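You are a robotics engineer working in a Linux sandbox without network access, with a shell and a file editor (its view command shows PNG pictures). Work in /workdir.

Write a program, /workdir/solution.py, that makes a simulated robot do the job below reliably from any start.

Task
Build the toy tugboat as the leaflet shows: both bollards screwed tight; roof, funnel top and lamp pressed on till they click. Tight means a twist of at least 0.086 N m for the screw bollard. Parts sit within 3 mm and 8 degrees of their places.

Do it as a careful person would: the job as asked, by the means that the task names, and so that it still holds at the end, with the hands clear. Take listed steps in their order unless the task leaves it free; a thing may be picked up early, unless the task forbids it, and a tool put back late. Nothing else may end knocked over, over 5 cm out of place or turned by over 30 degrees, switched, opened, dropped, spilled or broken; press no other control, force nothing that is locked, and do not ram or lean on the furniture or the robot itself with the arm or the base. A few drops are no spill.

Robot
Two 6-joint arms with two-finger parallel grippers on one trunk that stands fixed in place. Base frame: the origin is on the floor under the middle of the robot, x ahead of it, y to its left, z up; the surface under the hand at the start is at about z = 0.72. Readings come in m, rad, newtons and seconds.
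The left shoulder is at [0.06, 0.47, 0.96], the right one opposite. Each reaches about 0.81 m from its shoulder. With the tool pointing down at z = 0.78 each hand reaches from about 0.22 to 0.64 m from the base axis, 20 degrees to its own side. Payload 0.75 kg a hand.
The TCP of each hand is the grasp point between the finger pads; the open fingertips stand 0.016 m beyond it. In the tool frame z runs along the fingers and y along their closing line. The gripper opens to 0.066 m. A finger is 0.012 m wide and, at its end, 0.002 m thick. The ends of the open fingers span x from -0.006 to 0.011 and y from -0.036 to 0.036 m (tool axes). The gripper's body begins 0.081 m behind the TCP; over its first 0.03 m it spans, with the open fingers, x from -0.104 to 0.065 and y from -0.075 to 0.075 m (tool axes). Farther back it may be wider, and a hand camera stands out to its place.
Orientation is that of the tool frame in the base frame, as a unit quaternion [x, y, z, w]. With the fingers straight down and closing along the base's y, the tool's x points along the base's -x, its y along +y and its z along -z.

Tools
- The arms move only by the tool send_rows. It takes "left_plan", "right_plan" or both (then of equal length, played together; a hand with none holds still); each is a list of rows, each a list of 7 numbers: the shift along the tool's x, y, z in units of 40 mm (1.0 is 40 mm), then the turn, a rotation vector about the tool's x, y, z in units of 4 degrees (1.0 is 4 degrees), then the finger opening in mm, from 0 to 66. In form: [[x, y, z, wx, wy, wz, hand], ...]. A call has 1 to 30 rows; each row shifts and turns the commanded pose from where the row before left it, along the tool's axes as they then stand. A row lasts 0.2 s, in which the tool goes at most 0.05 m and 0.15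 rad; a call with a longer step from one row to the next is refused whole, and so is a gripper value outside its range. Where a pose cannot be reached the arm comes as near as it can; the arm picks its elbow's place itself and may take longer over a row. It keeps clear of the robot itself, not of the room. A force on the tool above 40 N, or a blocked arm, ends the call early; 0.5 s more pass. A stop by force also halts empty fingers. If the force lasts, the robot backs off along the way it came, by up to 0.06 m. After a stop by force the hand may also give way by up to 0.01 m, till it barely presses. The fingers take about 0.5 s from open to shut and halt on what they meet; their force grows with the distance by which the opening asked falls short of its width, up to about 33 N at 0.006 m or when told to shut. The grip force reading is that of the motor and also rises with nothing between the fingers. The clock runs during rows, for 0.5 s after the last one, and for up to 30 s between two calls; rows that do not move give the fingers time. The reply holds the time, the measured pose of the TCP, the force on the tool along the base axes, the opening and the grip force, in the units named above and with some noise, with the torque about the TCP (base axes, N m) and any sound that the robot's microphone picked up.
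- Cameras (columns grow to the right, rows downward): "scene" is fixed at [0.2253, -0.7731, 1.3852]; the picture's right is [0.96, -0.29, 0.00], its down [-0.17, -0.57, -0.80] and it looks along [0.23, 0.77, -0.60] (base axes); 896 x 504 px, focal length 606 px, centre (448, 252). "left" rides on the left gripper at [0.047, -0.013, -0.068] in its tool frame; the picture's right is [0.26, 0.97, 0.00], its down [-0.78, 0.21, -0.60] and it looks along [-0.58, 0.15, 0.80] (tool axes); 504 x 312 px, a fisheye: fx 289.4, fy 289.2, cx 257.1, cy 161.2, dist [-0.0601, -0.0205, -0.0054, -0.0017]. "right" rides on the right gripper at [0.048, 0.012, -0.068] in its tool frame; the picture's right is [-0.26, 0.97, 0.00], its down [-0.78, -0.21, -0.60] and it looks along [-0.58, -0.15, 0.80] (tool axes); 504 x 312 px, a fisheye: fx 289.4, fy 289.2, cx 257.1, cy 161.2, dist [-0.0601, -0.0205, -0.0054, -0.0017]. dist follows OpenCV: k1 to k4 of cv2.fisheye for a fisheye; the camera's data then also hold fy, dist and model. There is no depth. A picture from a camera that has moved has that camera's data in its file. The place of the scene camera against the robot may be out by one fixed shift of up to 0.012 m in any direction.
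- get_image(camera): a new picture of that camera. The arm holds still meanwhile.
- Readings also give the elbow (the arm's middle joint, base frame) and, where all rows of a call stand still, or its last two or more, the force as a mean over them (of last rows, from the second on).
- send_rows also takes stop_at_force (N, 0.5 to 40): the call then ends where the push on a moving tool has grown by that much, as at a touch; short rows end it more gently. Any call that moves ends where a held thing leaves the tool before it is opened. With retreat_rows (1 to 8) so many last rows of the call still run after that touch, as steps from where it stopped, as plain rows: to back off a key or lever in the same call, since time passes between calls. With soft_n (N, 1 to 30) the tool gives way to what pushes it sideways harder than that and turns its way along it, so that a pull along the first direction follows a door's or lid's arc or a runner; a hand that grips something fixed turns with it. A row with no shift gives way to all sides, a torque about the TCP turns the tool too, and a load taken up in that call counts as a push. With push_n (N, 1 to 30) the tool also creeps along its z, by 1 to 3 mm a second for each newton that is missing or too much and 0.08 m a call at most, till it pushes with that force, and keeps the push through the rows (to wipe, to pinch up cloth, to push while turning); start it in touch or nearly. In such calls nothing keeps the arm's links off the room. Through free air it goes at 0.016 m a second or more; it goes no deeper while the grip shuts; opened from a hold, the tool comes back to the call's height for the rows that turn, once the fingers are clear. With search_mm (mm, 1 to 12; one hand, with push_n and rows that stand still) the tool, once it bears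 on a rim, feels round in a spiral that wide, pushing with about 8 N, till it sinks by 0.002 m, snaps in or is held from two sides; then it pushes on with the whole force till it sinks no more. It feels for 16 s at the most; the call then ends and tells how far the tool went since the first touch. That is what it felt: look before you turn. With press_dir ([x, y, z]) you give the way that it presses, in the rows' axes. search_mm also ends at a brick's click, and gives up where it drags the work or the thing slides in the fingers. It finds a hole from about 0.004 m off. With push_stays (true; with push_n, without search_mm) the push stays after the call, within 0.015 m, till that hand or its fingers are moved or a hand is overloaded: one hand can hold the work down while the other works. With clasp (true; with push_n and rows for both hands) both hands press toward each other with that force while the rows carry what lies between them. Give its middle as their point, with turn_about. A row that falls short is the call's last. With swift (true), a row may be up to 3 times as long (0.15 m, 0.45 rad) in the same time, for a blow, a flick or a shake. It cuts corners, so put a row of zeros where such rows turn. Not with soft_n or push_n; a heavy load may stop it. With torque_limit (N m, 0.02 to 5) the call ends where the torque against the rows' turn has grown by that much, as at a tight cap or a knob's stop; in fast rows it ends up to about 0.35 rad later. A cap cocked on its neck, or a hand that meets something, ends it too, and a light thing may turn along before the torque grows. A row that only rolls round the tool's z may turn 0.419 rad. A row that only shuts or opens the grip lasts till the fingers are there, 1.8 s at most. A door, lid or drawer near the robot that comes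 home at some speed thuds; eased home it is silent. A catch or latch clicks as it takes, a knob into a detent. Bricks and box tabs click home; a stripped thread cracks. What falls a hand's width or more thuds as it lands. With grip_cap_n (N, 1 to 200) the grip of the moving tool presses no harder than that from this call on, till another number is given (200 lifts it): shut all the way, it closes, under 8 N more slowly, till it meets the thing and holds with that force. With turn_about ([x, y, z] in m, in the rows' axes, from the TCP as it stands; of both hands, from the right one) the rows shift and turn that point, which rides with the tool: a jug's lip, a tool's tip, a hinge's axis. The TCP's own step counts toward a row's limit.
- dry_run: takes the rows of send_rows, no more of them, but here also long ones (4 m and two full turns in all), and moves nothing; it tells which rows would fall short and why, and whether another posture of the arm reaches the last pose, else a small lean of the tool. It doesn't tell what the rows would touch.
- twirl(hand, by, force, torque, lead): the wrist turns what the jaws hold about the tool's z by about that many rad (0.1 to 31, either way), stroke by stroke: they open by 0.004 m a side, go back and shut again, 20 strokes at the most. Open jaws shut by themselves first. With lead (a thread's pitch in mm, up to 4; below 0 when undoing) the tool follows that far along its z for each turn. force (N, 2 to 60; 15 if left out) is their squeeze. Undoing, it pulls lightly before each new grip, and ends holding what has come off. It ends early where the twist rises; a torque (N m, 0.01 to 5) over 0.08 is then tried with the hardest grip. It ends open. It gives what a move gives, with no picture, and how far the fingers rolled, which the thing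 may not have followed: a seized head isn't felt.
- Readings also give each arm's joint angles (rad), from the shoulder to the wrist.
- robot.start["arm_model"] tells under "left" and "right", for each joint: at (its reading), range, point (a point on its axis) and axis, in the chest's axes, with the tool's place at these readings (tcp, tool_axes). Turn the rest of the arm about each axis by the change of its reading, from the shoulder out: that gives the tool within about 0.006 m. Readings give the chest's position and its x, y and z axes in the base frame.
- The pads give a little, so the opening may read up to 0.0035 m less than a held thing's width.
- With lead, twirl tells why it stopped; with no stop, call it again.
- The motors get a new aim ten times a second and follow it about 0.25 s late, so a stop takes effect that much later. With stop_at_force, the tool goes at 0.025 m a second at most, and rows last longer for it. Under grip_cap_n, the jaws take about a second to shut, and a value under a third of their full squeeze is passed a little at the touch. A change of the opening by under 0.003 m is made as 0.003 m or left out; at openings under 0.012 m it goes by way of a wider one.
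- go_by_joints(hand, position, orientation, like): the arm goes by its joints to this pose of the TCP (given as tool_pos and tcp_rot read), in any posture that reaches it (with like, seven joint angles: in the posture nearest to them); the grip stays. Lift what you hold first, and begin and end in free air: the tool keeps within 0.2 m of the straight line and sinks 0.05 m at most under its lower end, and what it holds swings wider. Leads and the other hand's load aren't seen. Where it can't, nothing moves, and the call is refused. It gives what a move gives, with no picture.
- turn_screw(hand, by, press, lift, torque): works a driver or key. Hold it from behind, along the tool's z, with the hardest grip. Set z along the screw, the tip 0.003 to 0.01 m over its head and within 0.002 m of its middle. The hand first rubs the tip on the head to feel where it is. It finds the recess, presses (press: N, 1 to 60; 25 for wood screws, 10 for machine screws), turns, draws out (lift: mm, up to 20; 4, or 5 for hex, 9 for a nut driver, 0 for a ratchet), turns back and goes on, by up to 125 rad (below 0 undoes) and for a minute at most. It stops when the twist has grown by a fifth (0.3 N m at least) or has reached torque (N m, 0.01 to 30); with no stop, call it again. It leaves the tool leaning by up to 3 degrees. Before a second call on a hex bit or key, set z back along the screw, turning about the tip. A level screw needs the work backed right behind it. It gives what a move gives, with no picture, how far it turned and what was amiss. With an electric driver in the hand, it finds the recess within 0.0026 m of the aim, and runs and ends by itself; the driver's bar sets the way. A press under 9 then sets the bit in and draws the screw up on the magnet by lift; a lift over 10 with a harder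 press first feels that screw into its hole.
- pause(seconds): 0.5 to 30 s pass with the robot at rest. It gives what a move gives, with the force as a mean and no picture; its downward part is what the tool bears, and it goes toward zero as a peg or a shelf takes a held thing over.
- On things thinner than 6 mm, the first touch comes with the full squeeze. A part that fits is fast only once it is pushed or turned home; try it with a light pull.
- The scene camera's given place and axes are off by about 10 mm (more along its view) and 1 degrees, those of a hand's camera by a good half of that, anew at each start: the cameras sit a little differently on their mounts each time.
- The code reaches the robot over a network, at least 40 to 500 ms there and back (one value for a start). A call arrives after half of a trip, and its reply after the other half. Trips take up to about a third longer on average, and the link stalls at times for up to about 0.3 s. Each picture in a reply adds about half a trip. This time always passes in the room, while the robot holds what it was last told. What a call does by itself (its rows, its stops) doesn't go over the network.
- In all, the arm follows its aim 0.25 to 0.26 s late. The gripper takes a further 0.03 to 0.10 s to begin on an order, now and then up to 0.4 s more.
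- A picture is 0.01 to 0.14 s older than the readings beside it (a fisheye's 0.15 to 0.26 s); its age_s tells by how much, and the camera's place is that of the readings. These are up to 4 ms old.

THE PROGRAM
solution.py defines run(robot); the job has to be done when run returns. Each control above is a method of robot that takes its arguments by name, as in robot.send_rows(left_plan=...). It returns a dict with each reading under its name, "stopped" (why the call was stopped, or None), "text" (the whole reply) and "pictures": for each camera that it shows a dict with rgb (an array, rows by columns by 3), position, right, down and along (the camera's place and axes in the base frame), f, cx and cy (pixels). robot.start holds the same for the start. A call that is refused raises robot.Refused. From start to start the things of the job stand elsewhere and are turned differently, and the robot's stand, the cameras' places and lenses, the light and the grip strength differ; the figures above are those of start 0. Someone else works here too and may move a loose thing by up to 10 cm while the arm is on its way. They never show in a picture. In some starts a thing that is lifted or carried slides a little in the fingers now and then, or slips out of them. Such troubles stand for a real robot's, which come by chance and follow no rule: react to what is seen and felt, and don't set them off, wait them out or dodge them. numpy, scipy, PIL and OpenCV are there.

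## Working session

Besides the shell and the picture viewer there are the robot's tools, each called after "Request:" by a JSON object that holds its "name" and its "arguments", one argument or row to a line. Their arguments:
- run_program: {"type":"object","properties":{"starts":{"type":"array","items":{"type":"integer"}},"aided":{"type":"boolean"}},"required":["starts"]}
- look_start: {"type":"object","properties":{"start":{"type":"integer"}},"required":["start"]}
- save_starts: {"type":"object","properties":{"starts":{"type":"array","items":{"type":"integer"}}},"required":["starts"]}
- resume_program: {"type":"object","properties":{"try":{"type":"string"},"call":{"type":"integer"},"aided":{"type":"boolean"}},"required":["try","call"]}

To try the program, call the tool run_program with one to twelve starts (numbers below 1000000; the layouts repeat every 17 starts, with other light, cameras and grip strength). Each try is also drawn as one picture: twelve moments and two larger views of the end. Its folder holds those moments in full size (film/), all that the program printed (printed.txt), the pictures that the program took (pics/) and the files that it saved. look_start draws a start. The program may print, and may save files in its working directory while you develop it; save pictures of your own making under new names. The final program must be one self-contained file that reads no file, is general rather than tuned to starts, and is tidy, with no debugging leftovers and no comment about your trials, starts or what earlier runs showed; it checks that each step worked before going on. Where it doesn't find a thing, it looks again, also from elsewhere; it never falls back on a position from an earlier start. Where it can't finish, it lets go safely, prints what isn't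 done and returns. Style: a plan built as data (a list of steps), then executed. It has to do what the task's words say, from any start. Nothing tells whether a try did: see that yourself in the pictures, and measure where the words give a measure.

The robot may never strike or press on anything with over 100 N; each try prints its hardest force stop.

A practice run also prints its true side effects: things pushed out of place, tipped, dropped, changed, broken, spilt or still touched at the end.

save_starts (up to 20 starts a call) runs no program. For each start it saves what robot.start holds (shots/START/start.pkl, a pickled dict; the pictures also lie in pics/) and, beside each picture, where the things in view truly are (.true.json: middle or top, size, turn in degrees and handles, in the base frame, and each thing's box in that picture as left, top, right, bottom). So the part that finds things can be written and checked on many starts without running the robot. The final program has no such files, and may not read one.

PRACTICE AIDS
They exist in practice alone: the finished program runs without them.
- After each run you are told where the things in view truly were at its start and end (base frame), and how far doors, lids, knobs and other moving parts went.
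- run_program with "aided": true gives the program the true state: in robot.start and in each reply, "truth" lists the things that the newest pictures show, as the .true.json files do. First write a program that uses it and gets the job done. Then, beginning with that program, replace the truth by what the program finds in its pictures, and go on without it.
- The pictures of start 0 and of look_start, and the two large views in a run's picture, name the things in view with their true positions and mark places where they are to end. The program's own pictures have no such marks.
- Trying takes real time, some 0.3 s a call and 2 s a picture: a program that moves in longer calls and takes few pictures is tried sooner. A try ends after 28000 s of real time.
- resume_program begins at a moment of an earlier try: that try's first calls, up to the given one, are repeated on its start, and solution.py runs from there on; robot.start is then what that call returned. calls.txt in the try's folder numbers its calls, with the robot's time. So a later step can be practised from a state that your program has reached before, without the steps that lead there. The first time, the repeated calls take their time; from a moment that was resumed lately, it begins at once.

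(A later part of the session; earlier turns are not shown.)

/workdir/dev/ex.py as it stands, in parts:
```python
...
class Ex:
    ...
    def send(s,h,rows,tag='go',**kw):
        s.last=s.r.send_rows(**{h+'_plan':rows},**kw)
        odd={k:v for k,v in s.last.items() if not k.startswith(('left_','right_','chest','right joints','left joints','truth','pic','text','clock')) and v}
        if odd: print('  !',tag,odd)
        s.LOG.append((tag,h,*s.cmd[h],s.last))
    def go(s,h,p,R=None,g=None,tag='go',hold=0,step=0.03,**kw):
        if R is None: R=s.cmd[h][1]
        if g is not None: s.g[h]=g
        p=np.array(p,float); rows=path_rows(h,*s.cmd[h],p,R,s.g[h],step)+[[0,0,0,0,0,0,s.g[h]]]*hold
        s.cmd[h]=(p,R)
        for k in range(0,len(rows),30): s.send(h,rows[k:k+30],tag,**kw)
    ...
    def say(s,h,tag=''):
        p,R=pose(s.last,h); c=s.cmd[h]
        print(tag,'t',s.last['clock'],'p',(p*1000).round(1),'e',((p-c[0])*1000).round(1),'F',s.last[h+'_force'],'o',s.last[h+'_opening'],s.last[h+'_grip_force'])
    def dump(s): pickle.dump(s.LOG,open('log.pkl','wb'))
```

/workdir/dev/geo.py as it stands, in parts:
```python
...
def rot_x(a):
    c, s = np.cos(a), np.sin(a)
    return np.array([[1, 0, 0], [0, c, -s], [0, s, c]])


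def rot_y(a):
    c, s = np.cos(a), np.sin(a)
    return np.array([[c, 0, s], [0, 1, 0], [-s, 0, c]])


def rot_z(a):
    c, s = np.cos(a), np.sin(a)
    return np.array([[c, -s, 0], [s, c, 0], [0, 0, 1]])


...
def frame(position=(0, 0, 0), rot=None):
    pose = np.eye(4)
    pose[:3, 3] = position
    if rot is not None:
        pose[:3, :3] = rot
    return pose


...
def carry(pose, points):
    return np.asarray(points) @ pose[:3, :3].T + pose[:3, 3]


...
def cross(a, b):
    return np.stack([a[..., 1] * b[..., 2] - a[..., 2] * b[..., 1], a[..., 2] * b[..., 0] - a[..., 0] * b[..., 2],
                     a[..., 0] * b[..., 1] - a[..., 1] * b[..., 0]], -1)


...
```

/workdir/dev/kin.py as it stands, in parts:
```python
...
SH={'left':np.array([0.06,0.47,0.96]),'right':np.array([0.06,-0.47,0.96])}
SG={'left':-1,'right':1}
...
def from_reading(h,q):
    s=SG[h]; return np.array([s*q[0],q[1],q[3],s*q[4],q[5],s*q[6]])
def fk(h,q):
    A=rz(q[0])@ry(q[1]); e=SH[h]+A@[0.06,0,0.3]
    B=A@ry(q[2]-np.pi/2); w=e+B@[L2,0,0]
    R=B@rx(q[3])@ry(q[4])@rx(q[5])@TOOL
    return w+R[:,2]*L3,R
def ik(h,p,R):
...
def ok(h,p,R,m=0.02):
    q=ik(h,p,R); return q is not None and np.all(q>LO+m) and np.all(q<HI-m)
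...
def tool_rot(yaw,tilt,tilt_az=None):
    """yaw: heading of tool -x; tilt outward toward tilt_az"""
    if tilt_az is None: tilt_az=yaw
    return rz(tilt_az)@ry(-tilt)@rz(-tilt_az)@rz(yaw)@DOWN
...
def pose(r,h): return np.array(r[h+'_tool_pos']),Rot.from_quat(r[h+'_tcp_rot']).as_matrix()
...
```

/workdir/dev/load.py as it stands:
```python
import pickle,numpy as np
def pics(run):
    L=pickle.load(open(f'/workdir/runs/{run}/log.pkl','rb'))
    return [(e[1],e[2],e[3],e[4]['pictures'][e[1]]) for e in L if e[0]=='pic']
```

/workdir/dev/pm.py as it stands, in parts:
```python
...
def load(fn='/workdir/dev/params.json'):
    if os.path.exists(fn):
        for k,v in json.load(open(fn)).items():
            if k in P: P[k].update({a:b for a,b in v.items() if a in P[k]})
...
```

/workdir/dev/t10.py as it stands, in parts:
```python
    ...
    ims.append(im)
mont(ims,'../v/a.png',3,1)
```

View /workdir/v/a.png

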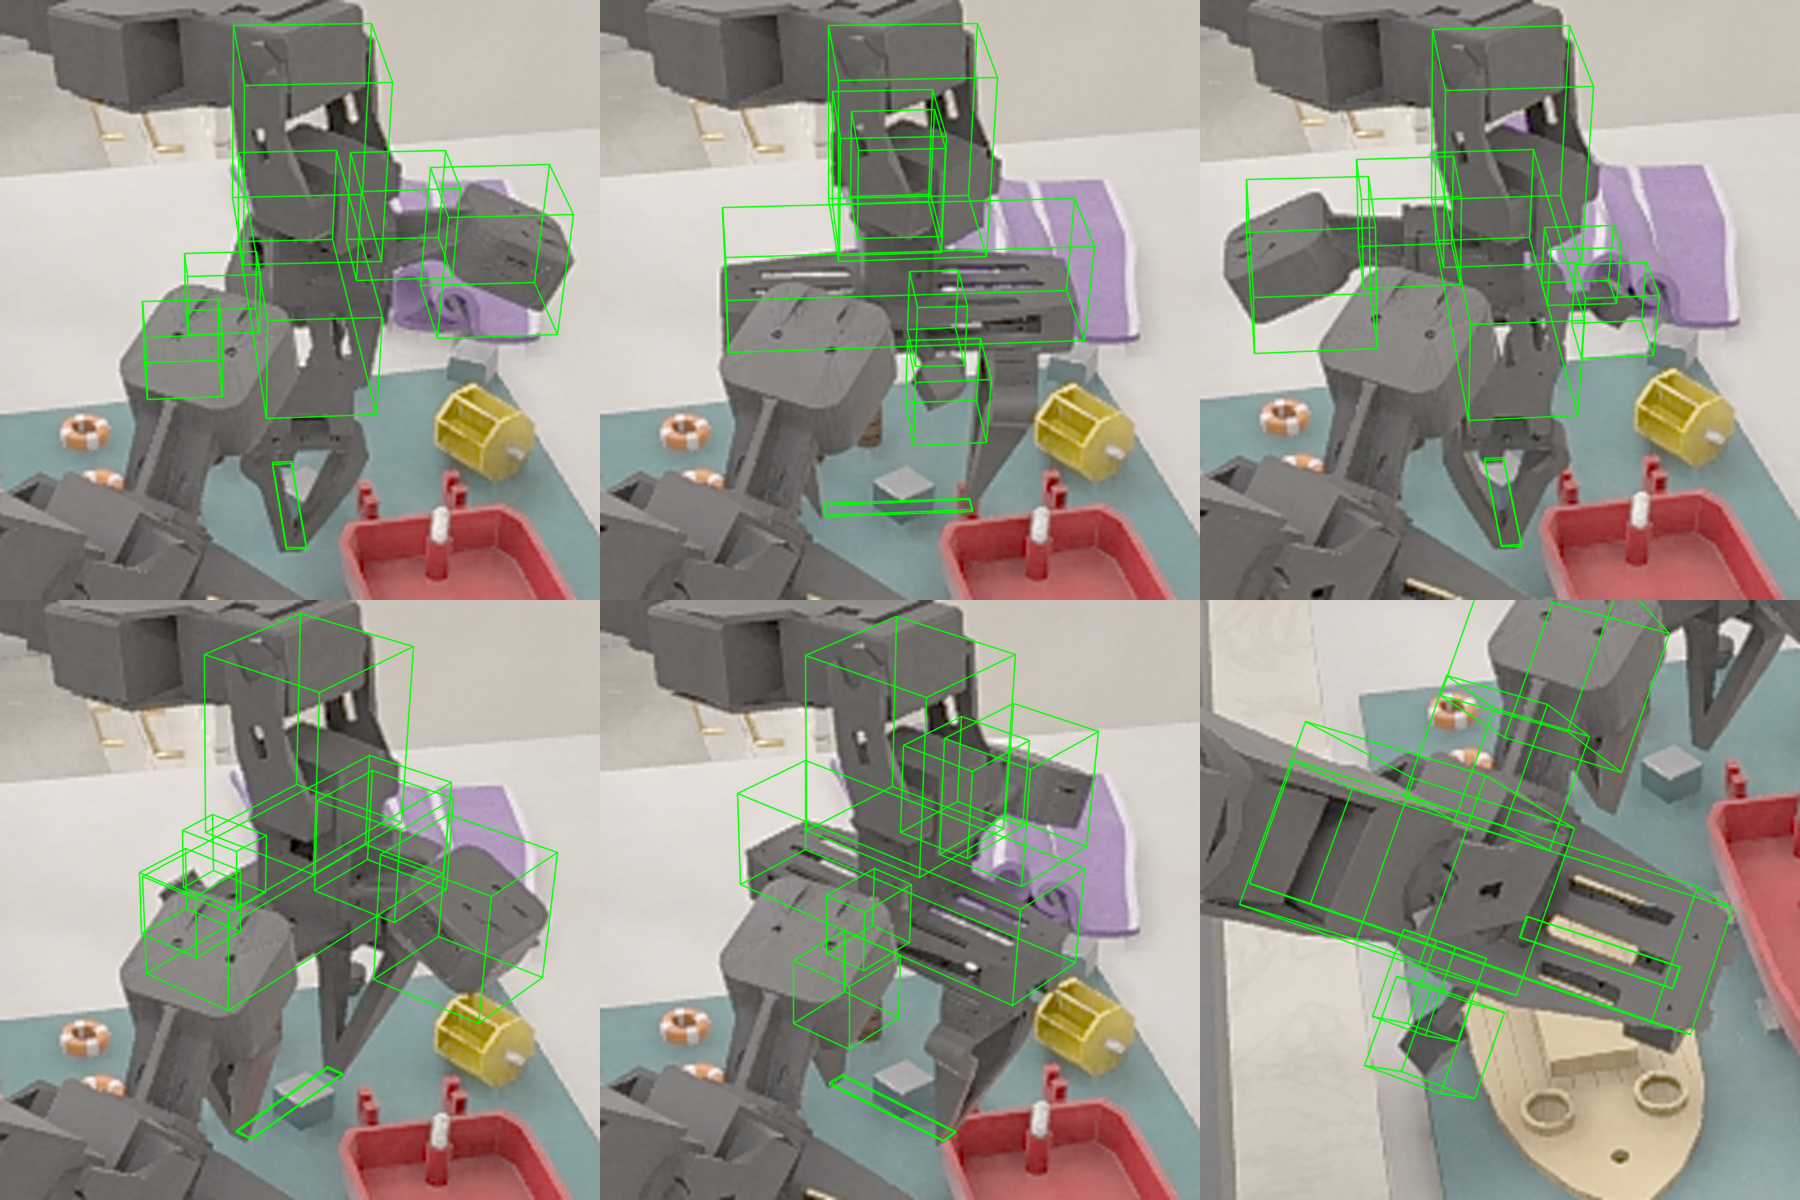

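```bash
cd /workdir/dev; python - <<'E'
import pickle
for s in range(17):
    d=pickle.load(open(f'../shots/{s}/start.pkl','rb')); m=d['arm_model']
    print(s,d['chest position'],d['chest axes'][0],d['left_tool_pos'],d['right_tool_pos'])
print(m['left'])
E
cat > ../solution.py <<'E'
import sys; sys.path.insert(0,'/workdir/dev')
from ex import *
def run(robot):
    e=Ex(robot); rad=np.radians; rng=np.random.default_rng(1)
    def joints(h,qs,tag):
        P=[e.cmd[h]]+[fk(h,q) for q in qs]
        rows=[[float(x) for x in list(Ra.T@(pb-pa)/0.04)+list(np.degrees(Rot.from_matrix(Ra.T@Rb).as_rotvec())/4)+[66]] for (pa,Ra),(pb,Rb) in zip(P,P[1:])]
        e.cmd[h]=P[-1]; e.send(h,rows,tag)
    def sync(h,p,R):
        r=robot.go_by_joints(hand=h,position=[float(x) for x in p],orientation=Rot.from_matrix(R).as_quat().tolist(),like=e.last[h+'_joint angles'])
        e.last=r; e.cmd[h]=(np.array(p),R); e.LOG.append(('sync',h,*e.cmd[h],r)); e.say(h,'sync'); print(r['text'][-300:])
    for h in ('right','left'):
        s=SG[h]; o='left' if h=='right' else 'right'
        sync(h,[0.40,-0.2*s,1.0],tool_rot(s*rad(40),rad(10)))
        e.go(o,[0.33,0.45*s,1.0],tool_rot(0,0))
        n=0
        while n<16:
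            p=np.array([rng.uniform(0.3,0.55),-s*rng.uniform(-0.05,0.4),rng.uniform(0.87,0.93)]); az=np.arctan2(*(p-SH[h])[1::-1])
            R=tool_rot(az+rng.uniform(-0.8,0.8),rad(rng.uniform(0,30)))
            if not ok(h,p,R,0.1) or ik(h,p,R)[4]<0.4 or not ok(h,p+[0,0,0.02],R,0.1): continue
            n+=1; e.go(h,p,R,tag='big'); q=ik(h,p,R)
            sg=rng.choice([-1,1],6); A=np.array([22,36,42,28,26,28])*1e-3*sg
            if n<=12:
                joints(h,[q-A*0.6,q-A,q-A,q-A*0.5,q-A*0.15,q],'cyc'); joints(h,[q-A*0.6,q-A,q-A,q-A*0.5,q-A*0.15,q],'rep'); 
                if n%3==0: joints(h,[q]*5,'still')
                A=-A; joints(h,[q-A*0.6,q-A,q-A,q-A*0.5,q-A*0.15,q],'cyc')
                joints(h,[q+A*k for k in (-0.9,-0.9,0.7,0.7,-0.55,-0.55,0.45,0.45,-0.35,-0.35,0.25,-0.2,0)],'dither')
            else:
                for k in range(6):
                    e.cmd[h]=fk(h,ik(h,*e.cmd[h])); qq=q+k*0.0007
                    joints(h,[qq-A*0.6,qq-A,qq-A,qq-A*0.5,qq-A*0.15,qq],'inc')
                for k in range(4):
                    joints(h,[ik(h,p+[0,0,z/1000],R) for z in (10,20,20,14,8,4,1,0)],'vert')
                for k in range(4):
                    joints(h,[ik(h,p+[0,0,-z/1000],R) for z in (3*k+1.5,3*k+3)],'down')
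    e.dump()
E
```

```text
0 [0.0001, 0.0001, 0.96] [1.0, 0.0004, 0.0] [0.3698, 0.1932, 0.9773] [0.3159, -0.1587, 1.0527]
1 [-0.0001, -0.0, 0.9598] [1.0, 0.0004, 0.0] [0.435, 0.2922, 1.0212] [0.3395, -0.0939, 1.0286]
2 [0.0001, -0.0001, 0.9599] [1.0, 0.0, 0.0] [0.3953, 0.3678, 0.9996] [0.3502, -0.0263, 0.9824]
3 [0.0001, 0.0001, 0.9598] [1.0, 0.0, 0.0] [0.3386, 0.2449, 1.0248] [0.3488, -0.0386, 0.9662]
4 [-0.0001, -0.0001, 0.96] [1.0, 0.0, 0.0] [0.3475, 0.2319, 1.0398] [0.3488, -0.047, 0.9918]
5 [0.0001, -0.0001, 0.9598] [1.0, 0.0, 0.0] [0.3389, 0.0995, 1.0203] [0.4521, -0.388, 1.0359]
6 [0.0001, 0.0, 0.9601] [1.0, 0.0, 0.0] [0.3705, 0.3352, 1.0051] [0.2872, -0.0025, 1.0361]
7 [0.0001, -0.0, 0.96] [1.0, 0.0, 0.0] [0.2776, 0.0809, 1.05] [0.3169, -0.1558, 1.0231]
8 [0.0, -0.0001, 0.9599] [1.0, 0.0004, 0.0] [0.3316, 0.1211, 1.0203] [0.3124, -0.1647, 1.0674]
9 [-0.0001, 0.0, 0.9599] [1.0, 0.0, 0.0] [0.4474, 0.3663, 1.0395] [0.3395, -0.0931, 1.0201]
10 [0.0, -0.0002, 0.9601] [1.0, 0.0, 0.0] [0.4797, 0.3498, 0.9955] [0.3355, -0.1079, 1.0124]
11 [0.0001, -0.0001, 0.96] [1.0, 0.0, 0.0] [0.3264, 0.136, 0.9881] [0.3162, -0.1577, 1.0399]
12 [-0.0001, -0.0001, 0.96] [1.0, 0.0, 0.0] [0.3942, 0.2866, 0.9983] [0.2823, -0.0608, 1.0699]
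13 [-0.0001, 0.0001, 0.96] [1.0, 0.0004, 0.0] [0.3924, 0.3542, 1.0173] [0.2857, -0.027, 0.944]
14 [-0.0, -0.0001, 0.96] [1.0, 0.0004, 0.0] [0.3347, 0.1119, 0.9807] [0.3726, -0.1877, 0.9839]
15 [0.0, 0.0, 0.9599] [1.0, 0.0, 0.0] [0.4015, 0.2177, 0.9657] [0.3348, -0.1124, 1.019]
16 [0.0, -0.0001, 0.9601] [1.0, 0.0, 0.0] [0.3409, 0.2429, 1.0366] [0.2812, -0.0671, 1.0694]
{'at': [0.67981, 0.02094, 0.0, 1.62473, -0.00017, 1.51547, 0.67684], 'range': [[-3.05433, 3.05433], [-1.81514, 1.22173], [0.0, 0.0], [0.03491, 3.10669], [-3.05433, 3.05433], [-1.8326, 2.19911], [-3.05433, 3.05433]], 'point': [[0.06, 0.47, -0.048], [0.06, 0.47, 0.0], [0.06, 0.47, 0.0], [0.1112, 0.4286, 0.2987], [0.2663, 0.3032, 0.2837], [0.3439, 0.2406, 0.2762], [0.3423, 0.2419, 0.1715]], 'axis': [[0.0, 0.0, -1.0], [0.6286, 0.7777, 0.0], [0.0, 0.0, 0.0], [0.6286, 0.7777, 0.0], [-0.7755, 0.6269, 0.0748], [0.6286, 0.7777, 0.0003], [0.015, -0.0125, 0.9998]], 'slides': [False, False, False, False, False, False, False], 'tcp': [0.3409, 0.243, 0.0765], 'tool_axes': [[-0.9999, 0.002, 0.0142], [0.0022, 0.9999, 0.0124], [-0.0142, 0.0125, -0.9998]]}
```

Request:
{"name": "run_program", "arguments": {
  "starts": [3],
  "aided": true
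}}

```text
start 3: the program crashed; ended at 16 s after 7 calls; force stops 0; side effects: none; picture: runs/006_start3/film.png
truly, at the start (base frame, m): ballast weight middle [0.297, 0.378, 0.738], turned -10.0 degrees; ballast weight middle [0.453, 0.274, 0.738], turned -101.0 degrees; toy tug deck middle [0.355, 0.035, 0.737], turned -89.0 degrees; toy tug cabin middle [0.575, -0.23, 0.771], turned -88.0 degrees; wheelhouse middle [0.395, -0.146, 0.746], turned -171.0 degrees; red funnel ring middle [0.281, -0.19, 0.735], turned -113.0 degrees; white funnel ring middle [0.28, -0.287, 0.735], turned 59.0 degrees; red funnel ring middle [0.608, -0.084, 0.735], turned -30.0 degrees; toy mast middle [0.325, -0.192, 0.761], turned -83.0 degrees; pennant middle [0.453, -0.162, 0.737], turned 50.0 degrees; life ring middle [0.353, 0.37, 0.733], turned -30.0 degrees; toy barrel middle [0.555, 0.247, 0.742], turned 93.0 degrees; life ring middle [0.399, 0.264, 0.733], turned 136.0 degrees; toy barrel middle [0.332, 0.286, 0.742], turned 87.0 degrees; paddle wheel middle [0.534, 0.327, 0.751], turned 25.0 degrees; screw bollard middle [0.607, 0.196, 0.738], turned -49.0 degrees
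truly, at the end (base frame, m): ballast weight middle [0.297, 0.378, 0.738], turned -10.0 degrees; ballast weight middle [0.453, 0.274, 0.738], turned -101.0 degrees; toy tug deck middle [0.355, 0.035, 0.737], turned -89.0 degrees; toy tug cabin middle [0.575, -0.23, 0.771], turned -88.0 degrees; wheelhouse middle [0.395, -0.146, 0.746], turned -171.0 degrees; red funnel ring middle [0.281, -0.19, 0.735], turned -113.0 degrees; white funnel ring middle [0.28, -0.287, 0.735], turned 59.0 degrees; red funnel ring middle [0.608, -0.084, 0.735], turned -30.0 degrees; toy mast middle [0.325, -0.192, 0.761], turned -83.0 degrees; pennant middle [0.453, -0.162, 0.737], turned 50.0 degrees; life ring middle [0.353, 0.37, 0.733], turned -30.0 degrees; toy barrel middle [0.555, 0.247, 0.742], turned 93.0 degrees; life ring middle [0.399, 0.264, 0.733], turned 136.0 degrees; toy barrel middle [0.332, 0.286, 0.742], turned 87.0 degrees; paddle wheel middle [0.534, 0.327, 0.751], turned 25.0 degrees; screw bollard middle [0.607, 0.196, 0.738], turned -49.0 degrees
sync t 1.6 p [ 400.  -198.7  988.1] e [  0.    1.3 -11.9] F [2.2, 2.2, 1.2] o 0.0659 0.1
, 2.2, 1.2]
right_ft_torque: [0.0, 0.03, -0.02]
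right_opening: 0.0659
right_grip_force: 0.1
right_joint angles: [0.672, 0.18, 0.0, 1.587, 0.003, 1.234, -0.021]
right_elbow: [0.1479, -0.4, 1.2441]
chest position: [0.0001, 0.0001, 0.9598]
chest axes: [[1.0, 0.0, 0.0], [0.0, 1.0, 0.0], [0.0, 0.0, 1.0]]
Traceback (most recent call last):
  File "solution.py", line 27, in run
    joints(h,[q+A*k for k in (-0.9,-0.9,0.7,0.7,-0.55,-0.55,0.45,0.45,-0.35,-0.35,0.25,-0.2,0)],'dither')
    ~~~~~~^^^^^^^^^^^^^^^^^^^^^^^^^^^^^^^^^^^^^^^^^^^^^^^^^^^^^^^^^^^^^^^^^^^^^^^^^^^^^^^^^^^^^^^^^^^^^^^
  File "solution.py", line 8, in joints
    e.cmd[h]=P[-1]; e.send(h,rows,tag)
                    ~~~~~~^^^^^^^^^^^^
  File "/workdir/dev/ex.py", line 8, in send
    s.last=s.r.send_rows(**{h+'_plan':rows},**kw)
           ~~~~~~~~~~~~~^^^^^^^^^^^^^^^^^^^^^^^^^
Refused: row 3 steps farther than a row can; nothing moved
```

```bash
cd /workdir; sed -i "s/for k in (-0.9,-0.9,0.7,0.7,-0.55,-0.55,0.45,0.45,-0.35,-0.35,0.25,-0.2,0)/for k in (-0.6,-0.6,0.1,0.5,0.5,-0.1,-0.42,-0.42,0.34,0.34,-0.27,0.2,0)/; s/; print(r\['text'\]\[-300:\])//" solution.py; sed -i "s/joints(h,\[q-A\*0.6,q-A,q-A,q-A\*0.5,q-A\*0.15,q\]/joints(h,[q-A*0.55,q-A,q-A,q-A*0.5,q-A*0.15,q]/g" solution.py
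```

```text
(no output)
```

Request:
{"name": "run_program", "arguments": {
  "starts": [3,8],
  "aided": true
}}

```text
start 3: the program ran to its end; ended at 607 s after 252 calls; force stops 0; side effects: none; picture: runs/007_start3/film.png
truly, at the start (base frame, m): ballast weight middle [0.297, 0.378, 0.738], turned -10.0 degrees; ballast weight middle [0.453, 0.274, 0.738], turned -101.0 degrees; toy tug deck middle [0.355, 0.035, 0.737], turned -89.0 degrees; toy tug cabin middle [0.575, -0.23, 0.771], turned -88.0 degrees; wheelhouse middle [0.395, -0.146, 0.746], turned -171.0 degrees; red funnel ring middle [0.281, -0.19, 0.735], turned -113.0 degrees; white funnel ring middle [0.28, -0.287, 0.735], turned 59.0 degrees; red funnel ring middle [0.608, -0.084, 0.735], turned -30.0 degrees; toy mast middle [0.325, -0.192, 0.761], turned -83.0 degrees; pennant middle [0.453, -0.162, 0.737], turned 50.0 degrees; life ring middle [0.353, 0.37, 0.733], turned -30.0 degrees; toy barrel middle [0.555, 0.247, 0.742], turned 93.0 degrees; life ring middle [0.399, 0.264, 0.733], turned 136.0 degrees; toy barrel middle [0.332, 0.286, 0.742], turned 87.0 degrees; paddle wheel middle [0.534, 0.327, 0.751], turned 25.0 degrees; screw bollard middle [0.607, 0.196, 0.738], turned -49.0 degrees
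truly, at the end (base frame, m): ballast weight middle [0.297, 0.378, 0.738], turned -10.0 degrees; ballast weight middle [0.453, 0.274, 0.738], turned -101.0 degrees; toy tug deck middle [0.355, 0.035, 0.737], turned -89.0 degrees; toy tug cabin middle [0.575, -0.23, 0.771], turned -88.0 degrees; wheelhouse middle [0.395, -0.146, 0.746], turned -171.0 degrees; red funnel ring middle [0.281, -0.19, 0.735], turned -113.0 degrees; white funnel ring middle [0.28, -0.287, 0.735], turned 59.0 degrees; red funnel ring middle [0.608, -0.084, 0.735], turned -30.0 degrees; toy mast middle [0.325, -0.192, 0.761], turned -83.0 degrees; pennant middle [0.453, -0.162, 0.737], turned 50.0 degrees; life ring middle [0.353, 0.37, 0.733], turned -30.0 degrees; toy barrel middle [0.555, 0.247, 0.742], turned 93.0 degrees; life ring middle [0.399, 0.264, 0.733], turned 136.0 degrees; toy barrel middle [0.332, 0.286, 0.742], turned 87.0 degrees; paddle wheel middle [0.534, 0.327, 0.751], turned 25.0 degrees; screw bollard middle [0.607, 0.196, 0.738], turned -49.0 degrees
sync t 1.6 p [ 400.  -198.7  988.1] e [  0.    1.3 -11.9] F [2.2, 2.2, 1.2] o 0.0659 0.1
sync t 312.2 p [396.5 204.4 991.4] e [-3.5  4.4 -8.6] F [-2.4, 1.8, -1.2] o 0.0659 0.1

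start 8: the program ran to its end; ended at 532 s after 252 calls; force stops 0; side effects: none; picture: runs/007_start8/film.png
truly, at the start (base frame, m): ballast weight middle [0.36, 0.244, 0.738], turned 27.0 degrees; ballast weight middle [0.547, 0.149, 0.738], turned 167.0 degrees; toy tug deck middle [0.355, -0.065, 0.737], turned -89.0 degrees; toy tug cabin middle [0.569, -0.323, 0.771], turned -65.0 degrees; wheelhouse middle [0.485, -0.27, 0.746], turned -88.0 degrees; red funnel ring middle [0.405, -0.255, 0.735], turned -86.0 degrees; white funnel ring middle [0.405, -0.379, 0.735], turned -89.0 degrees; red funnel ring middle [0.602, -0.212, 0.735], turned 152.0 degrees; toy mast middle [0.325, -0.292, 0.761], turned -83.0 degrees; pennant middle [0.387, -0.332, 0.737], turned -179.0 degrees; life ring middle [0.282, 0.278, 0.733], turned -165.0 degrees; toy barrel middle [0.343, 0.198, 0.742], turned 61.0 degrees; life ring middle [0.297, 0.135, 0.733], turned -35.0 degrees; toy barrel middle [0.479, 0.142, 0.742], turned -20.0 degrees; paddle wheel middle [0.575, 0.215, 0.751], turned -89.0 degrees; screw bollard middle [0.288, 0.21, 0.738], turned 57.0 degrees
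truly, at the end (base frame, m): ballast weight middle [0.36, 0.244, 0.738], turned 27.0 degrees; ballast weight middle [0.547, 0.149, 0.738], turned 167.0 degrees; toy tug deck middle [0.355, -0.065, 0.737], turned -89.0 degrees; toy tug cabin middle [0.569, -0.323, 0.771], turned -65.0 degrees; wheelhouse middle [0.485, -0.27, 0.746], turned -88.0 degrees; red funnel ring middle [0.405, -0.255, 0.735], turned -86.0 degrees; white funnel ring middle [0.405, -0.379, 0.735], turned -89.0 degrees; red funnel ring middle [0.602, -0.212, 0.735], turned 152.0 degrees; toy mast middle [0.325, -0.292, 0.761], turned -83.0 degrees; pennant middle [0.387, -0.332, 0.737], turned -179.0 degrees; life ring middle [0.282, 0.278, 0.733], turned -165.0 degrees; toy barrel middle [0.343, 0.198, 0.742], turned 61.0 degrees; life ring middle [0.297, 0.135, 0.733], turned -35.0 degrees; toy barrel middle [0.479, 0.142, 0.742], turned -20.0 degrees; paddle wheel middle [0.575, 0.215, 0.751], turned -89.0 degrees; screw bollard middle [0.288, 0.21, 0.738], turned 57.0 degrees
sync t 1.4 p [ 398.8 -200.   997.2] e [-1.2  0.  -2.8] F [-0.6, 1.0, 1.7] o 0.0659 0.0
sync t 275.3 p [396.  203.4 991.8] e [-4.   3.4 -8.2] F [-2.7, 1.8, -1.0] o 0.0659 0.0
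```

```bash
ls /workdir/runs
```

```text
002_start0
003_start16
004_start16
005_start16
006_start3
007_start3
007_start8
```

```bash
cd /workdir/dev; ls -la --time-style=full-iso ../runs/007_start3/log.pkl ../runs/007_start8/log.pkl; cat > t11.py <<'E'
from load import *; import kin,sys
np.set_printoptions(linewidth=220,suppress=True,precision=1,formatter={'float':lambda x:f'{x:5.1f}'})
L=pickle.load(open(f'../runs/{sys.argv[1]}/log.pkl','rb')); n=0
for e in L:
    if e[0] in('sync','go'): continue
    tag,h,p,R,r=e; pm,Rm=kin.pose(r,h); qc=kin.ik(h,p,R); qm=kin.ik(h,pm,Rm)
    if tag=='big': n+=1
    if n in eval(sys.argv[2]): print(f'{tag:6s}',((pm-p)*1000),((qm-qc)*1000),(qc.round(2).tolist() if tag=='big' else ''))
E
python t11.py 007_start3 "(1,2,3,13,14,15)"
```

```text
-rw-r--r-- 1 agent agent 1090089 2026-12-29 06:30:25.161040748 +0000 ../runs/007_start3/log.pkl
-rw-r--r-- 1 agent agent 1089487 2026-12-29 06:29:48.021039182 +0000 ../runs/007_start8/log.pkl
big    [ -1.5   1.4  -1.9] [  5.5   3.6   2.0  -2.9  -0.1   9.2] [0.19, 0.17, 2.01, 0.15, 0.86, -0.87]
cyc    [ -8.3  -4.4 -13.8] [ -5.6  23.3  19.3  -4.7  -1.4   5.2] 
rep    [ -8.0  -5.3 -14.3] [ -6.5  26.1  16.7  -9.1   1.3   8.9] 
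cyc    [ -0.1   0.3  -0.5] [  2.0   3.3  -3.2  -3.5   4.0  -9.6] 
dither [ -4.9  -3.9  -7.4] [ -7.9  11.1  12.3   0.1   0.8  -4.3] 
big    [ -2.7  -5.3 -10.8] [ -5.2   8.9  16.5   5.8   4.1 -11.3] [0.76, 0.76, 0.96, -0.13, 1.26, 0.66]
cyc    [ -1.0  -4.0 -23.4] [ -4.2  39.3   1.9   1.4  -0.2  -7.9] 
rep    [ -0.9  -3.9 -23.2] [ -5.6  39.1   1.4   5.7  -0.4  -4.4] 
cyc    [ -5.4  -1.8 -12.3] [  5.0  12.1  16.1  -2.0   2.5   5.0] 
dither [ -2.7  -2.9 -16.5] [ -1.3  24.9   5.8   3.1   3.6  -4.4] 
big    [ -1.7  -0.3 -11.4] [  3.8  26.1  -0.3  -6.1   1.5   5.0] [0.64, 0.17, 1.85, 0.37, 0.9, -1.07]
cyc    [ -2.7   1.1  -2.4] [  6.0   4.0   2.0  -1.0   1.8   1.6] 
rep    [ -2.5  -0.1  -2.9] [  3.2   0.9   9.0   2.0  -5.1  -1.7] 
still  [ -3.4  -0.9  -4.2] [  2.0   2.7  10.5   3.6  -1.1  -6.4] 
cyc    [ -3.9  -7.7 -17.8] [ -8.4  26.0  21.5  -2.1   0.5 -11.4] 
dither [ -3.7  -3.1  -9.0] [ -0.2  11.4  13.0  -1.4   1.1  -3.0] 
big    [ -0.4  -6.6 -12.4] [ -5.7   3.8  32.5  -3.4  -9.6  -6.8] [0.87, 0.75, 0.86, -0.06, 1.41, 0.44]
inc    [ -3.3   0.9 -22.5] [  4.5  40.4  -2.1   2.9   1.2  -3.9] 
inc    [ -3.4  -0.1 -22.4] [  3.2  35.5   6.8   3.7  -3.5  -9.0] 
inc    [ -3.6   1.4 -23.1] [  5.0  37.9   4.7   4.2  -6.9  -3.4] 
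inc    [ -2.6  -0.2 -22.6] [  1.2  38.7   1.5   6.0  -0.8 -11.5] 
inc    [ -2.6   0.8 -22.9] [  3.9  46.5 -12.0   1.4   8.2  -6.8] 
inc    [ -3.9  -0.8 -22.6] [  2.6  32.7  12.8   5.1  -5.7  -5.6] 
vert   [ -3.4  -0.2 -17.1] [  3.0  24.7   9.2   4.1  -3.0  -3.6] 
vert   [ -2.6   0.4 -14.9] [  2.9  24.5   2.6   3.3  -0.5  -3.9] 
vert   [ -2.9  -0.5 -16.1] [  2.4  23.2   8.9   2.9  -2.7  -4.1] 
vert   [ -2.4   0.1 -13.7] [  2.2  23.6   0.3   3.4   2.7  -4.7] 
down   [ -2.9  -0.8 -15.2] [  2.0  22.1   7.8   3.0  -0.6  -4.6] 
down   [ -2.4  -0.2 -13.7] [  2.3  21.5   4.3   2.1  -0.8  -4.3] 
down   [ -2.4  -0.2 -12.7] [  2.3  21.4   1.1   2.2   2.5  -4.5] 
down   [ -1.9  -0.2 -11.3] [  1.5  19.9  -0.7   2.7   2.8  -5.6] 
big    [ -4.6  -0.5 -10.0] [  5.8  14.4   0.9  -2.3  11.5   5.8] [0.86, 0.8, 0.93, -0.06, 1.07, 0.16]
inc    [ -3.3  -9.5 -31.2] [ -4.8  33.8  30.0  -4.7  -4.7  -4.7] 
inc    [ -2.5  -8.8 -31.1] [ -5.7  37.5  23.0  -2.2  -2.8  -6.8] 
inc    [ -3.5  -9.2 -31.3] [ -5.5  40.0  17.3   0.0   8.1  -5.4] 
inc    [ -2.6  -8.1 -30.3] [ -4.7  37.3  21.5  -2.9  -3.6  -8.6] 
inc    [ -4.0  -9.3 -31.2] [ -3.0  38.7  20.0  -6.8   7.3  -5.4] 
inc    [ -4.2  -8.5 -32.3] [ -3.0  40.6  20.3  -3.1   3.0  -4.2] 
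vert   [ -2.3  -1.7 -13.1] [  0.2  20.6  -0.5   3.0   7.2  -3.2] 
vert   [ -2.4  -1.8 -13.0] [  0.2  19.8   0.6   3.0   6.8  -3.2] 
vert   [ -1.8  -1.5 -11.8] [ -0.1  17.7   1.7   2.6   3.2  -2.1] 
vert   [ -2.1  -1.9 -12.6] [ -0.3  20.1  -1.2   3.2   8.4  -3.9] 
down   [ -2.1  -1.8 -11.4] [ -0.1  15.6   4.3   2.5   2.7  -2.1] 
down   [ -1.8  -1.7 -10.0] [ -1.0  15.0   0.6   5.0   5.8  -4.0] 
down   [ -1.4  -1.2  -7.1] [ -0.9  12.0  -2.4   4.9   7.5  -4.1] 
down   [ -1.1  -0.8  -5.2] [ -0.8  12.7 -10.3   5.1  14.6  -4.5] 
big    [ -2.5  -2.1 -22.1] [  1.3  40.1   0.2  -3.8   1.4  -7.6] [0.71, 0.73, 1.0, -0.01, 1.35, 0.22]
inc    [ -7.1  -3.8 -26.8] [  1.2  40.0  16.3   5.3   3.4   0.6] 
inc    [ -7.1  -2.8 -26.7] [  3.9  40.4  15.2   1.8   1.1   3.9] 
inc    [ -7.5  -5.6 -26.7] [  0.4  35.1  25.2   2.0   0.6   0.2] 
inc    [ -5.8  -5.0 -25.8] [ -1.3  42.8   7.8   3.2  11.7   2.4] 
inc    [ -6.1  -3.8 -25.6] [  1.0  43.5   5.9   2.5  10.9   4.7] 
inc    [ -6.8  -4.1 -27.4] [  2.4  41.3  16.1   0.0   1.6   6.6] 
vert   [ -2.1  -0.3 -13.1] [  1.4  24.7  -1.7   1.6   2.7   5.8] 
vert   [ -1.9  -0.6 -12.0] [  0.8  23.6  -3.4   1.6   5.5   5.1] 
vert   [ -1.6  -0.6 -11.5] [  0.8  22.6  -3.3   0.7   4.6   5.3] 
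vert   [ -0.9   0.1  -9.1] [  0.6  22.8 -11.6   1.7  10.1   4.8] 
down   [ -1.3  -0.5  -9.8] [  0.2  20.4  -4.9   1.7   5.7   4.5] 
down   [ -0.8   0.1  -7.8] [  0.5  18.4  -7.9   1.7   6.3   4.7] 
down   [ -0.6   0.2  -6.4] [  0.4  18.3 -12.5   1.7  11.0   4.5] 
down   [ -1.2  -0.5  -6.5] [  0.1  14.5  -5.2   1.7   7.4   4.3] 
```

```bash
cd /workdir/dev; cat > t11.py <<'E'
from load import *; import kin,sys
np.set_printoptions(linewidth=220,suppress=True,precision=1,formatter={'float':lambda x:f'{x:5.1f}'})
L=pickle.load(open(f'../runs/{sys.argv[1]}/log.pkl','rb')); n=0; E=[]
for e in L:
    if e[0] in('sync','go'): continue
    tag,h,p,R,r=e; pm,Rm=kin.pose(r,h); qc=kin.ik(h,p,R); qm=kin.ik(h,pm,Rm); q=kin.from_reading(h,r[h+'_joint angles'])
    d=np.r_[kin.fk(h,q)[0]-pm,kin.Rot.from_matrix(kin.fk(h,q)[1]@Rm.T).as_rotvec()]*1000; E.append(d)
    if tag=='big': n+=1
    if n in eval(sys.argv[2]): print(f'{tag:6s}',((pm-p)*1000),((q-qc)*1000),d,(qc.round(2).tolist() if tag=='big' else ''))
print(np.mean(E,0),np.std(E,0))
E
python t11.py 007_start3 "(3,14)";python t11.py 007_start8 "(3,14,30)"
```

```text
big    [ -1.7  -0.3 -11.4] [  3.5  27.7  -0.1  -6.0   1.4   5.3] [ -0.0  -0.2  -0.8  -1.0   1.6  -0.8] [0.64, 0.17, 1.85, 0.37, 0.9, -1.07]
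cyc    [ -2.7   1.1  -2.4] [  5.5   5.7  -0.1  -1.0   3.4   2.3] [  0.4   0.1  -0.2  -0.5   1.3  -0.7] 
rep    [ -2.5  -0.1  -2.9] [  3.5   1.7   6.9   3.0  -3.6  -3.7] [  0.1   0.5   0.3   0.8   0.1   2.1] 
still  [ -3.4  -0.9  -4.2] [  3.5   5.7   6.9   1.0  -0.6  -3.7] [  0.5   0.7  -0.3  -1.7  -0.3   0.2] 
cyc    [ -3.9  -7.7 -17.8] [ -8.5  27.7  20.9  -2.0   1.4 -11.7] [ -0.0  -0.0  -0.6  -0.9   1.6   0.3] 
dither [ -3.7  -3.1  -9.0] [  0.5  12.7  11.9  -2.0   1.4  -3.7] [  0.0   0.3  -0.3  -0.7  -0.1   1.7] 
big    [ -4.6  -0.5 -10.0] [  4.8  16.7  -1.4  -1.0  13.5   6.0] [  0.3  -0.3  -0.7  -0.6   2.3  -1.6] [0.86, 0.8, 0.93, -0.06, 1.07, 0.16]
inc    [ -3.3  -9.5 -31.2] [ -5.2  37.7  24.6  -1.0  -0.5 -10.0] [ -0.2   0.4  -0.8  -0.8   3.5   3.7] 
inc    [ -2.5  -8.8 -31.1] [ -5.9  39.0  21.9  -1.7  -1.2  -8.7] [ -0.1  -0.2  -0.6  -1.5   1.3   1.4] 
inc    [ -3.5  -9.2 -31.3] [ -4.6  41.3  14.2  -0.4   8.1  -6.4] [  0.1   0.8   0.4   1.0  -1.8   1.9] 
inc    [ -2.6  -8.1 -30.3] [ -4.3  37.6  20.5  -5.1  -4.6  -8.1] [  0.4   0.2   0.3   0.0  -2.6   0.4] 
inc    [ -4.0  -9.3 -31.2] [ -3.0  39.9  16.8  -5.8   8.7  -7.8] [  0.2   0.4   0.3   0.6  -0.1   2.0] 
inc    [ -4.2  -8.5 -32.3] [ -3.7  43.2  18.1  -0.5   4.0  -6.5] [  0.0   0.1  -0.9   0.2   2.4   0.9] 
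vert   [ -2.3  -1.7 -13.1] [ -0.2  21.7  -1.4   4.0   6.5  -5.0] [  0.2   0.2  -0.3   0.7   0.0   1.1] 
vert   [ -2.4  -1.8 -13.0] [ -0.2  21.7  -1.4   4.0   7.5  -3.0] [  0.2   0.1  -0.4   0.4   1.1  -0.9] 
vert   [ -1.8  -1.5 -11.8] [ -0.2  21.7  -4.4   4.0   7.5  -5.0] [  0.1   0.4  -0.6  -1.4   1.9   2.1] 
vert   [ -2.1  -1.9 -12.6] [ -0.2  21.7  -1.4   4.0   7.5  -5.0] [ -0.1   0.2  -0.8  -0.1   0.7   1.0] 
down   [ -2.1  -1.8 -11.4] [ -0.2  19.3  -2.2   3.3   5.6  -3.5] [  0.5   0.6  -0.2  -0.0   0.4   0.9] 
down   [ -1.8  -1.7 -10.0] [ -0.2  16.9  -0.9   3.5   6.6  -4.0] [ -0.1   0.2  -0.7  -1.9  -0.3   1.0] 
down   [ -1.4  -1.2  -7.1] [ -0.2  14.4  -6.3   3.8   9.6  -4.5] [  0.1   0.4  -0.2  -1.3  -0.5   1.1] 
down   [ -1.1  -0.8  -5.2] [ -0.2  11.8  -9.6   4.0  13.5  -5.0] [ -0.1   0.2   0.4   0.2  -1.8   1.3] 
[  0.3  -0.0  -0.2   0.1   0.4   0.2] [  0.3   0.3   0.4   1.3   1.2   1.4]
big    [ -1.8  -0.4 -12.7] [  3.5  29.7  -0.1  -2.0   1.4   9.3] [ -0.3   0.4  -0.1  -0.8   1.6  -1.5] [0.64, 0.17, 1.85, 0.37, 0.9, -1.07]
cyc    [ -1.9  -0.2  -3.3] [  1.5   5.7   4.9   3.0  -1.6   0.3] [  0.1   0.1  -0.5  -1.5   1.3   0.7] 
rep    [ -1.9   0.9  -2.8] [  3.5   7.7  -0.1   1.0  -0.6   3.3] [  0.7   0.2  -0.4  -1.6  -0.2   1.2] 
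still  [ -2.5  -0.2  -4.0] [  3.5   7.7   2.9   1.0  -0.6   2.3] [  0.5   0.7  -0.1  -0.4  -0.8   0.1] 
cyc    [ -4.8  -6.9 -16.8] [ -3.5  26.7  16.9  -8.0   5.4  -3.7] [  0.2   0.4  -0.3   0.2  -0.9   1.6] 
dither [ -3.8  -2.0  -8.2] [  1.5  13.7   7.9  -2.0   3.4  -1.7] [  0.4   0.1  -0.3   0.5   0.2   0.1] 
big    [ -3.0  -2.4  -9.6] [  1.8  14.7   0.6  -1.0  13.5   6.0] [ -0.1   0.1  -0.6  -1.4   1.6   1.6] [0.86, 0.8, 0.93, -0.06, 1.07, 0.16]
inc    [ -2.1  -8.0 -29.8] [ -5.2  42.7  10.6  -1.0   4.5 -13.0] [  0.0   0.5  -0.6  -1.7  -0.7   1.3] 
inc    [ -3.2  -8.6 -30.7] [ -3.9  44.0   7.9  -3.7  13.8 -10.7] [  0.2   0.3   0.0   0.3  -0.0   1.7] 
inc    [ -2.6  -8.0 -31.3] [ -4.6  46.3   4.2  -2.4  13.1  -9.4] [  0.2   0.2   0.5  -1.2  -1.5   0.6] 
inc    [ -2.5  -9.0 -30.2] [ -5.3  40.6  13.5  -3.1   5.4  -8.1] [  0.2   0.6   0.2  -0.2  -0.7   1.0] 
inc    [ -2.4  -8.3 -28.8] [ -6.0  41.9   7.8   0.2  10.7  -7.8] [  0.3   0.2  -0.4  -1.0   1.5   1.1] 
inc    [ -3.0  -9.2 -30.8] [ -6.7  41.2  16.1   0.5   6.0  -8.5] [  0.3  -0.0  -0.6  -2.0  -0.0   0.8] 
vert   [ -1.4  -3.8 -19.2] [ -3.2  30.7   0.6   3.0   6.5  -3.0] [  0.0  -0.0  -0.4  -1.8   0.4   0.9] 
vert   [ -1.4  -3.5 -18.2] [ -3.2  28.7   0.6   3.0   6.5  -3.0] [  0.1  -0.2  -0.2  -1.0   1.0   1.0] 
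vert   [ -1.0  -3.3 -16.9] [ -3.2  28.7  -3.4   3.0   7.5  -3.0] [  0.3   0.2  -0.1   0.6   0.8   1.1] 
vert   [ -0.9  -2.9 -15.7] [ -3.2  28.7  -4.4   3.0   9.5  -3.0] [  0.1  -0.3  -1.1  -0.9   3.3   1.1] 
down   [ -1.1  -3.0 -15.4] [ -3.2  26.3  -3.2   3.3   7.6  -3.5] [  0.4  -0.0  -0.3  -0.4   0.7   1.3] 
down   [ -0.8  -2.9 -14.0] [ -2.2  23.9  -2.9   3.5   6.6  -4.0] [ -0.3   0.5  -0.3  -0.7   0.3   1.9] 
down   [ -0.3  -2.4 -11.1] [ -2.2  21.4  -8.3   3.8   9.6  -4.5] [ -0.2   0.7   0.1   1.7   0.7   2.4] 
down   [ -0.6  -2.3 -10.0] [ -2.2  18.8  -6.6   4.0   8.5  -5.0] [  0.1   0.6   0.1   1.0   0.8   0.8] 
big    [ -5.7   0.3 -11.5] [ -6.7  24.5   6.3  -0.8   0.8   0.0] [  0.3  -0.3  -0.0   1.8   0.9  -1.8] [-0.55, 0.3, 1.8, -0.0, 1.04, 0.18]
inc    [ -7.0   6.2 -15.1] [  5.3  26.5  18.3  -0.8  -1.2   5.0] [  0.6   0.0  -0.2  -0.9  -0.4   0.8] 
inc    [ -7.2   6.6 -15.6] [  4.6  27.8  17.6   1.5   1.1   1.3] [  0.6  -0.1  -0.0  -1.2   0.2   0.3] 
inc    [ -6.9   6.2 -15.0] [  3.9  27.1  18.9  -1.2  -0.6   0.6] [ -0.1  -0.4  -0.6   1.6   0.6  -1.2] 
inc    [ -7.8   6.6 -14.9] [  3.2  24.4  23.2   2.1  -3.3   0.9] [  0.2  -0.1  -0.7   1.2   1.1   0.1] 
inc    [ -8.3   6.1 -15.0] [  0.5  23.7  22.5   2.4  -2.0   2.2] [  0.2  -0.5  -0.1   0.4   1.2  -1.8] 
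inc    [ -8.2   6.3 -15.4] [  3.8  25.0  23.8  -1.3  -4.7   6.5] [  0.4  -0.1  -0.5   2.1   1.1  -1.3] 
vert   [ -2.3   2.1  -2.8] [  0.3   1.5   7.3   2.2   0.8  -7.0] [  0.1  -0.1   0.3   0.4   1.4  -0.1] 
vert   [ -1.8   1.7  -3.3] [  0.3   5.5   4.3   2.2  -1.2  -7.0] [  0.5  -0.3  -0.1  -0.1   0.5  -0.1] 
vert   [ -2.1   1.5  -2.5] [  0.3   3.5   6.3   2.2   0.8  -7.0] [  0.0   0.4  -0.6   0.9   2.2  -0.1] 
vert   [ -2.5   1.6  -2.6] [  0.3   1.5   7.3   2.2   0.8  -7.0] [  0.3   0.4   0.1   0.4   1.4  -0.1] 
down   [ -2.5   1.1  -2.8] [ -1.7   3.5   3.5   2.2   0.6  -9.0] [  0.9  -0.5   0.4  -1.4  -2.2  -0.1] 
down   [ -2.4   1.2  -2.9] [ -1.7   4.5   3.7   2.2   0.4  -9.0] [  0.7  -0.5   0.1  -0.8  -1.4  -0.1] 
down   [ -2.8   1.6  -3.2] [ -1.7   4.4   7.1   2.2  -0.9  -9.1] [  0.2  -0.4  -0.4   0.9   2.2  -0.1] 
down   [ -2.3   1.1  -3.3] [ -1.7   6.2   5.5   2.3  -1.1  -9.1] [  0.1  -0.1  -0.7   0.9   2.2  -0.1] 
[  0.3  -0.0  -0.3   0.0   0.4   0.0] [  0.3   0.3   0.4   1.3   1.2   1.4]
```

```bash
cd /workdir/dev; cat > t12.py <<'E'
from load import *; import kin,sys,cv2
from geo import *
np.set_printoptions(linewidth=220,suppress=True,precision=1,formatter={'float':lambda x:f'{x:5.1f}'})
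def chain(h,q):
    A=rot_z(q[0]); ax=[A[:,2]]; pt=[kin.SH[h]]*2
    A=A@rot_y(q[1]); ax.append(A[:,1]); e=kin.SH[h]+A@[0.06,0,0.3]; pt.append(e)
    A=A@rot_y(q[2]-np.pi/2); ax.append(A[:,1]); w=e+A@[0.3,0,0]; pt+=[w]*3
    A=A@rot_x(q[3]); ax.append(A[:,0]); A=A@rot_y(q[4]); ax.append(A[:,1]); A=A@rot_x(q[5]); ax.append(A[:,0])
    R=A@kin.TOOL
    return np.array(ax),np.array(pt),frame(w+R[:,2]*0.1998,R)
def grav(h,q):
    ax,pt,T=chain(h,q)
    c=[(pt[1]+pt[2])/2,(pt[2]+pt[3])/2,carry(T,[-0.01,0,-0.12])]; m=[0.8,0.7,0.9]; tau=np.zeros(6)
    for j in range(6):
        for k in range(3):
            if j<=k+1 or k==2: tau[j]+=ax[j]@np.cross(c[k]-pt[j],[0,0,-9.81*m[k]])
    return tau
ims=[]
for run in ('007_start3','007_start8'):
  L=pickle.load(open(f'../runs/{run}/log.pkl','rb'))
  for H in ('right','left'):
    prev=None; rows=[]; V=[]
    for e in L:
        tag,h,p,R,r=e
        if h!=H: continue
        qc=kin.ik(h,p,R); q=kin.ik(h,*kin.pose(r,h))
        if tag=='big' and prev is not None: rows.append((grav(h,q),np.where(np.abs(qc-prev)>0.07,np.sign(qc-prev),0),q-qc))
        prev=qc
        if tag in('vert','down'): V.append((kin.pose(r,h)[0]-p)*1000)
    V=np.array(V).reshape(-1,8,3); print(run,H,'vert diff sd',np.diff(V[:,:4],axis=1).std((0,1)),'down diff sd',np.diff(V[:,3:],axis=1).std((0,1)))
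    T,S,E=map(np.array,zip(*rows)); out=[]
    for j in range(6):
        im=np.full((250,310,3),255,np.uint8); lo,hi=T[:,j].min()-1e-3,T[:,j].max()+1e-3
        cv2.line(im,(0,190),(310,190),(200,200,200))
        for k in (-10,10,20,30,40): cv2.line(im,(0,190-4*k),(310,190-4*k),(235,235,235))
        for t,s,e in zip(T[:,j],S[:,j],E[:,j]): cv2.circle(im,(int(10+290*(t-lo)/(hi-lo)),int(190-4000*e)),3,{1:(0,0,255),-1:(255,0,0),0:(160,160,160)}[s],-1)
        cv2.putText(im,f'q{j+1} tau {lo:.2f}..{hi:.2f}',(5,14),0,0.45,(0,0,0)); out.append(im)
    ims.append(np.hstack(out))
cv2.imwrite('../v/a.png',np.vstack(ims))
E
python t12.py
```

```text
007_start3 right vert diff sd [  0.4   0.5   1.2] down diff sd [  0.4   0.4   1.1]
007_start3 left vert diff sd [  0.5   0.5   0.8] down diff sd [  0.4   0.3   0.5]
007_start8 right vert diff sd [  0.4   0.4   1.2] down diff sd [  0.4   0.3   1.1]
007_start8 left vert diff sd [  0.4   0.2   0.7] down diff sd [  0.3   0.3   0.4]
```

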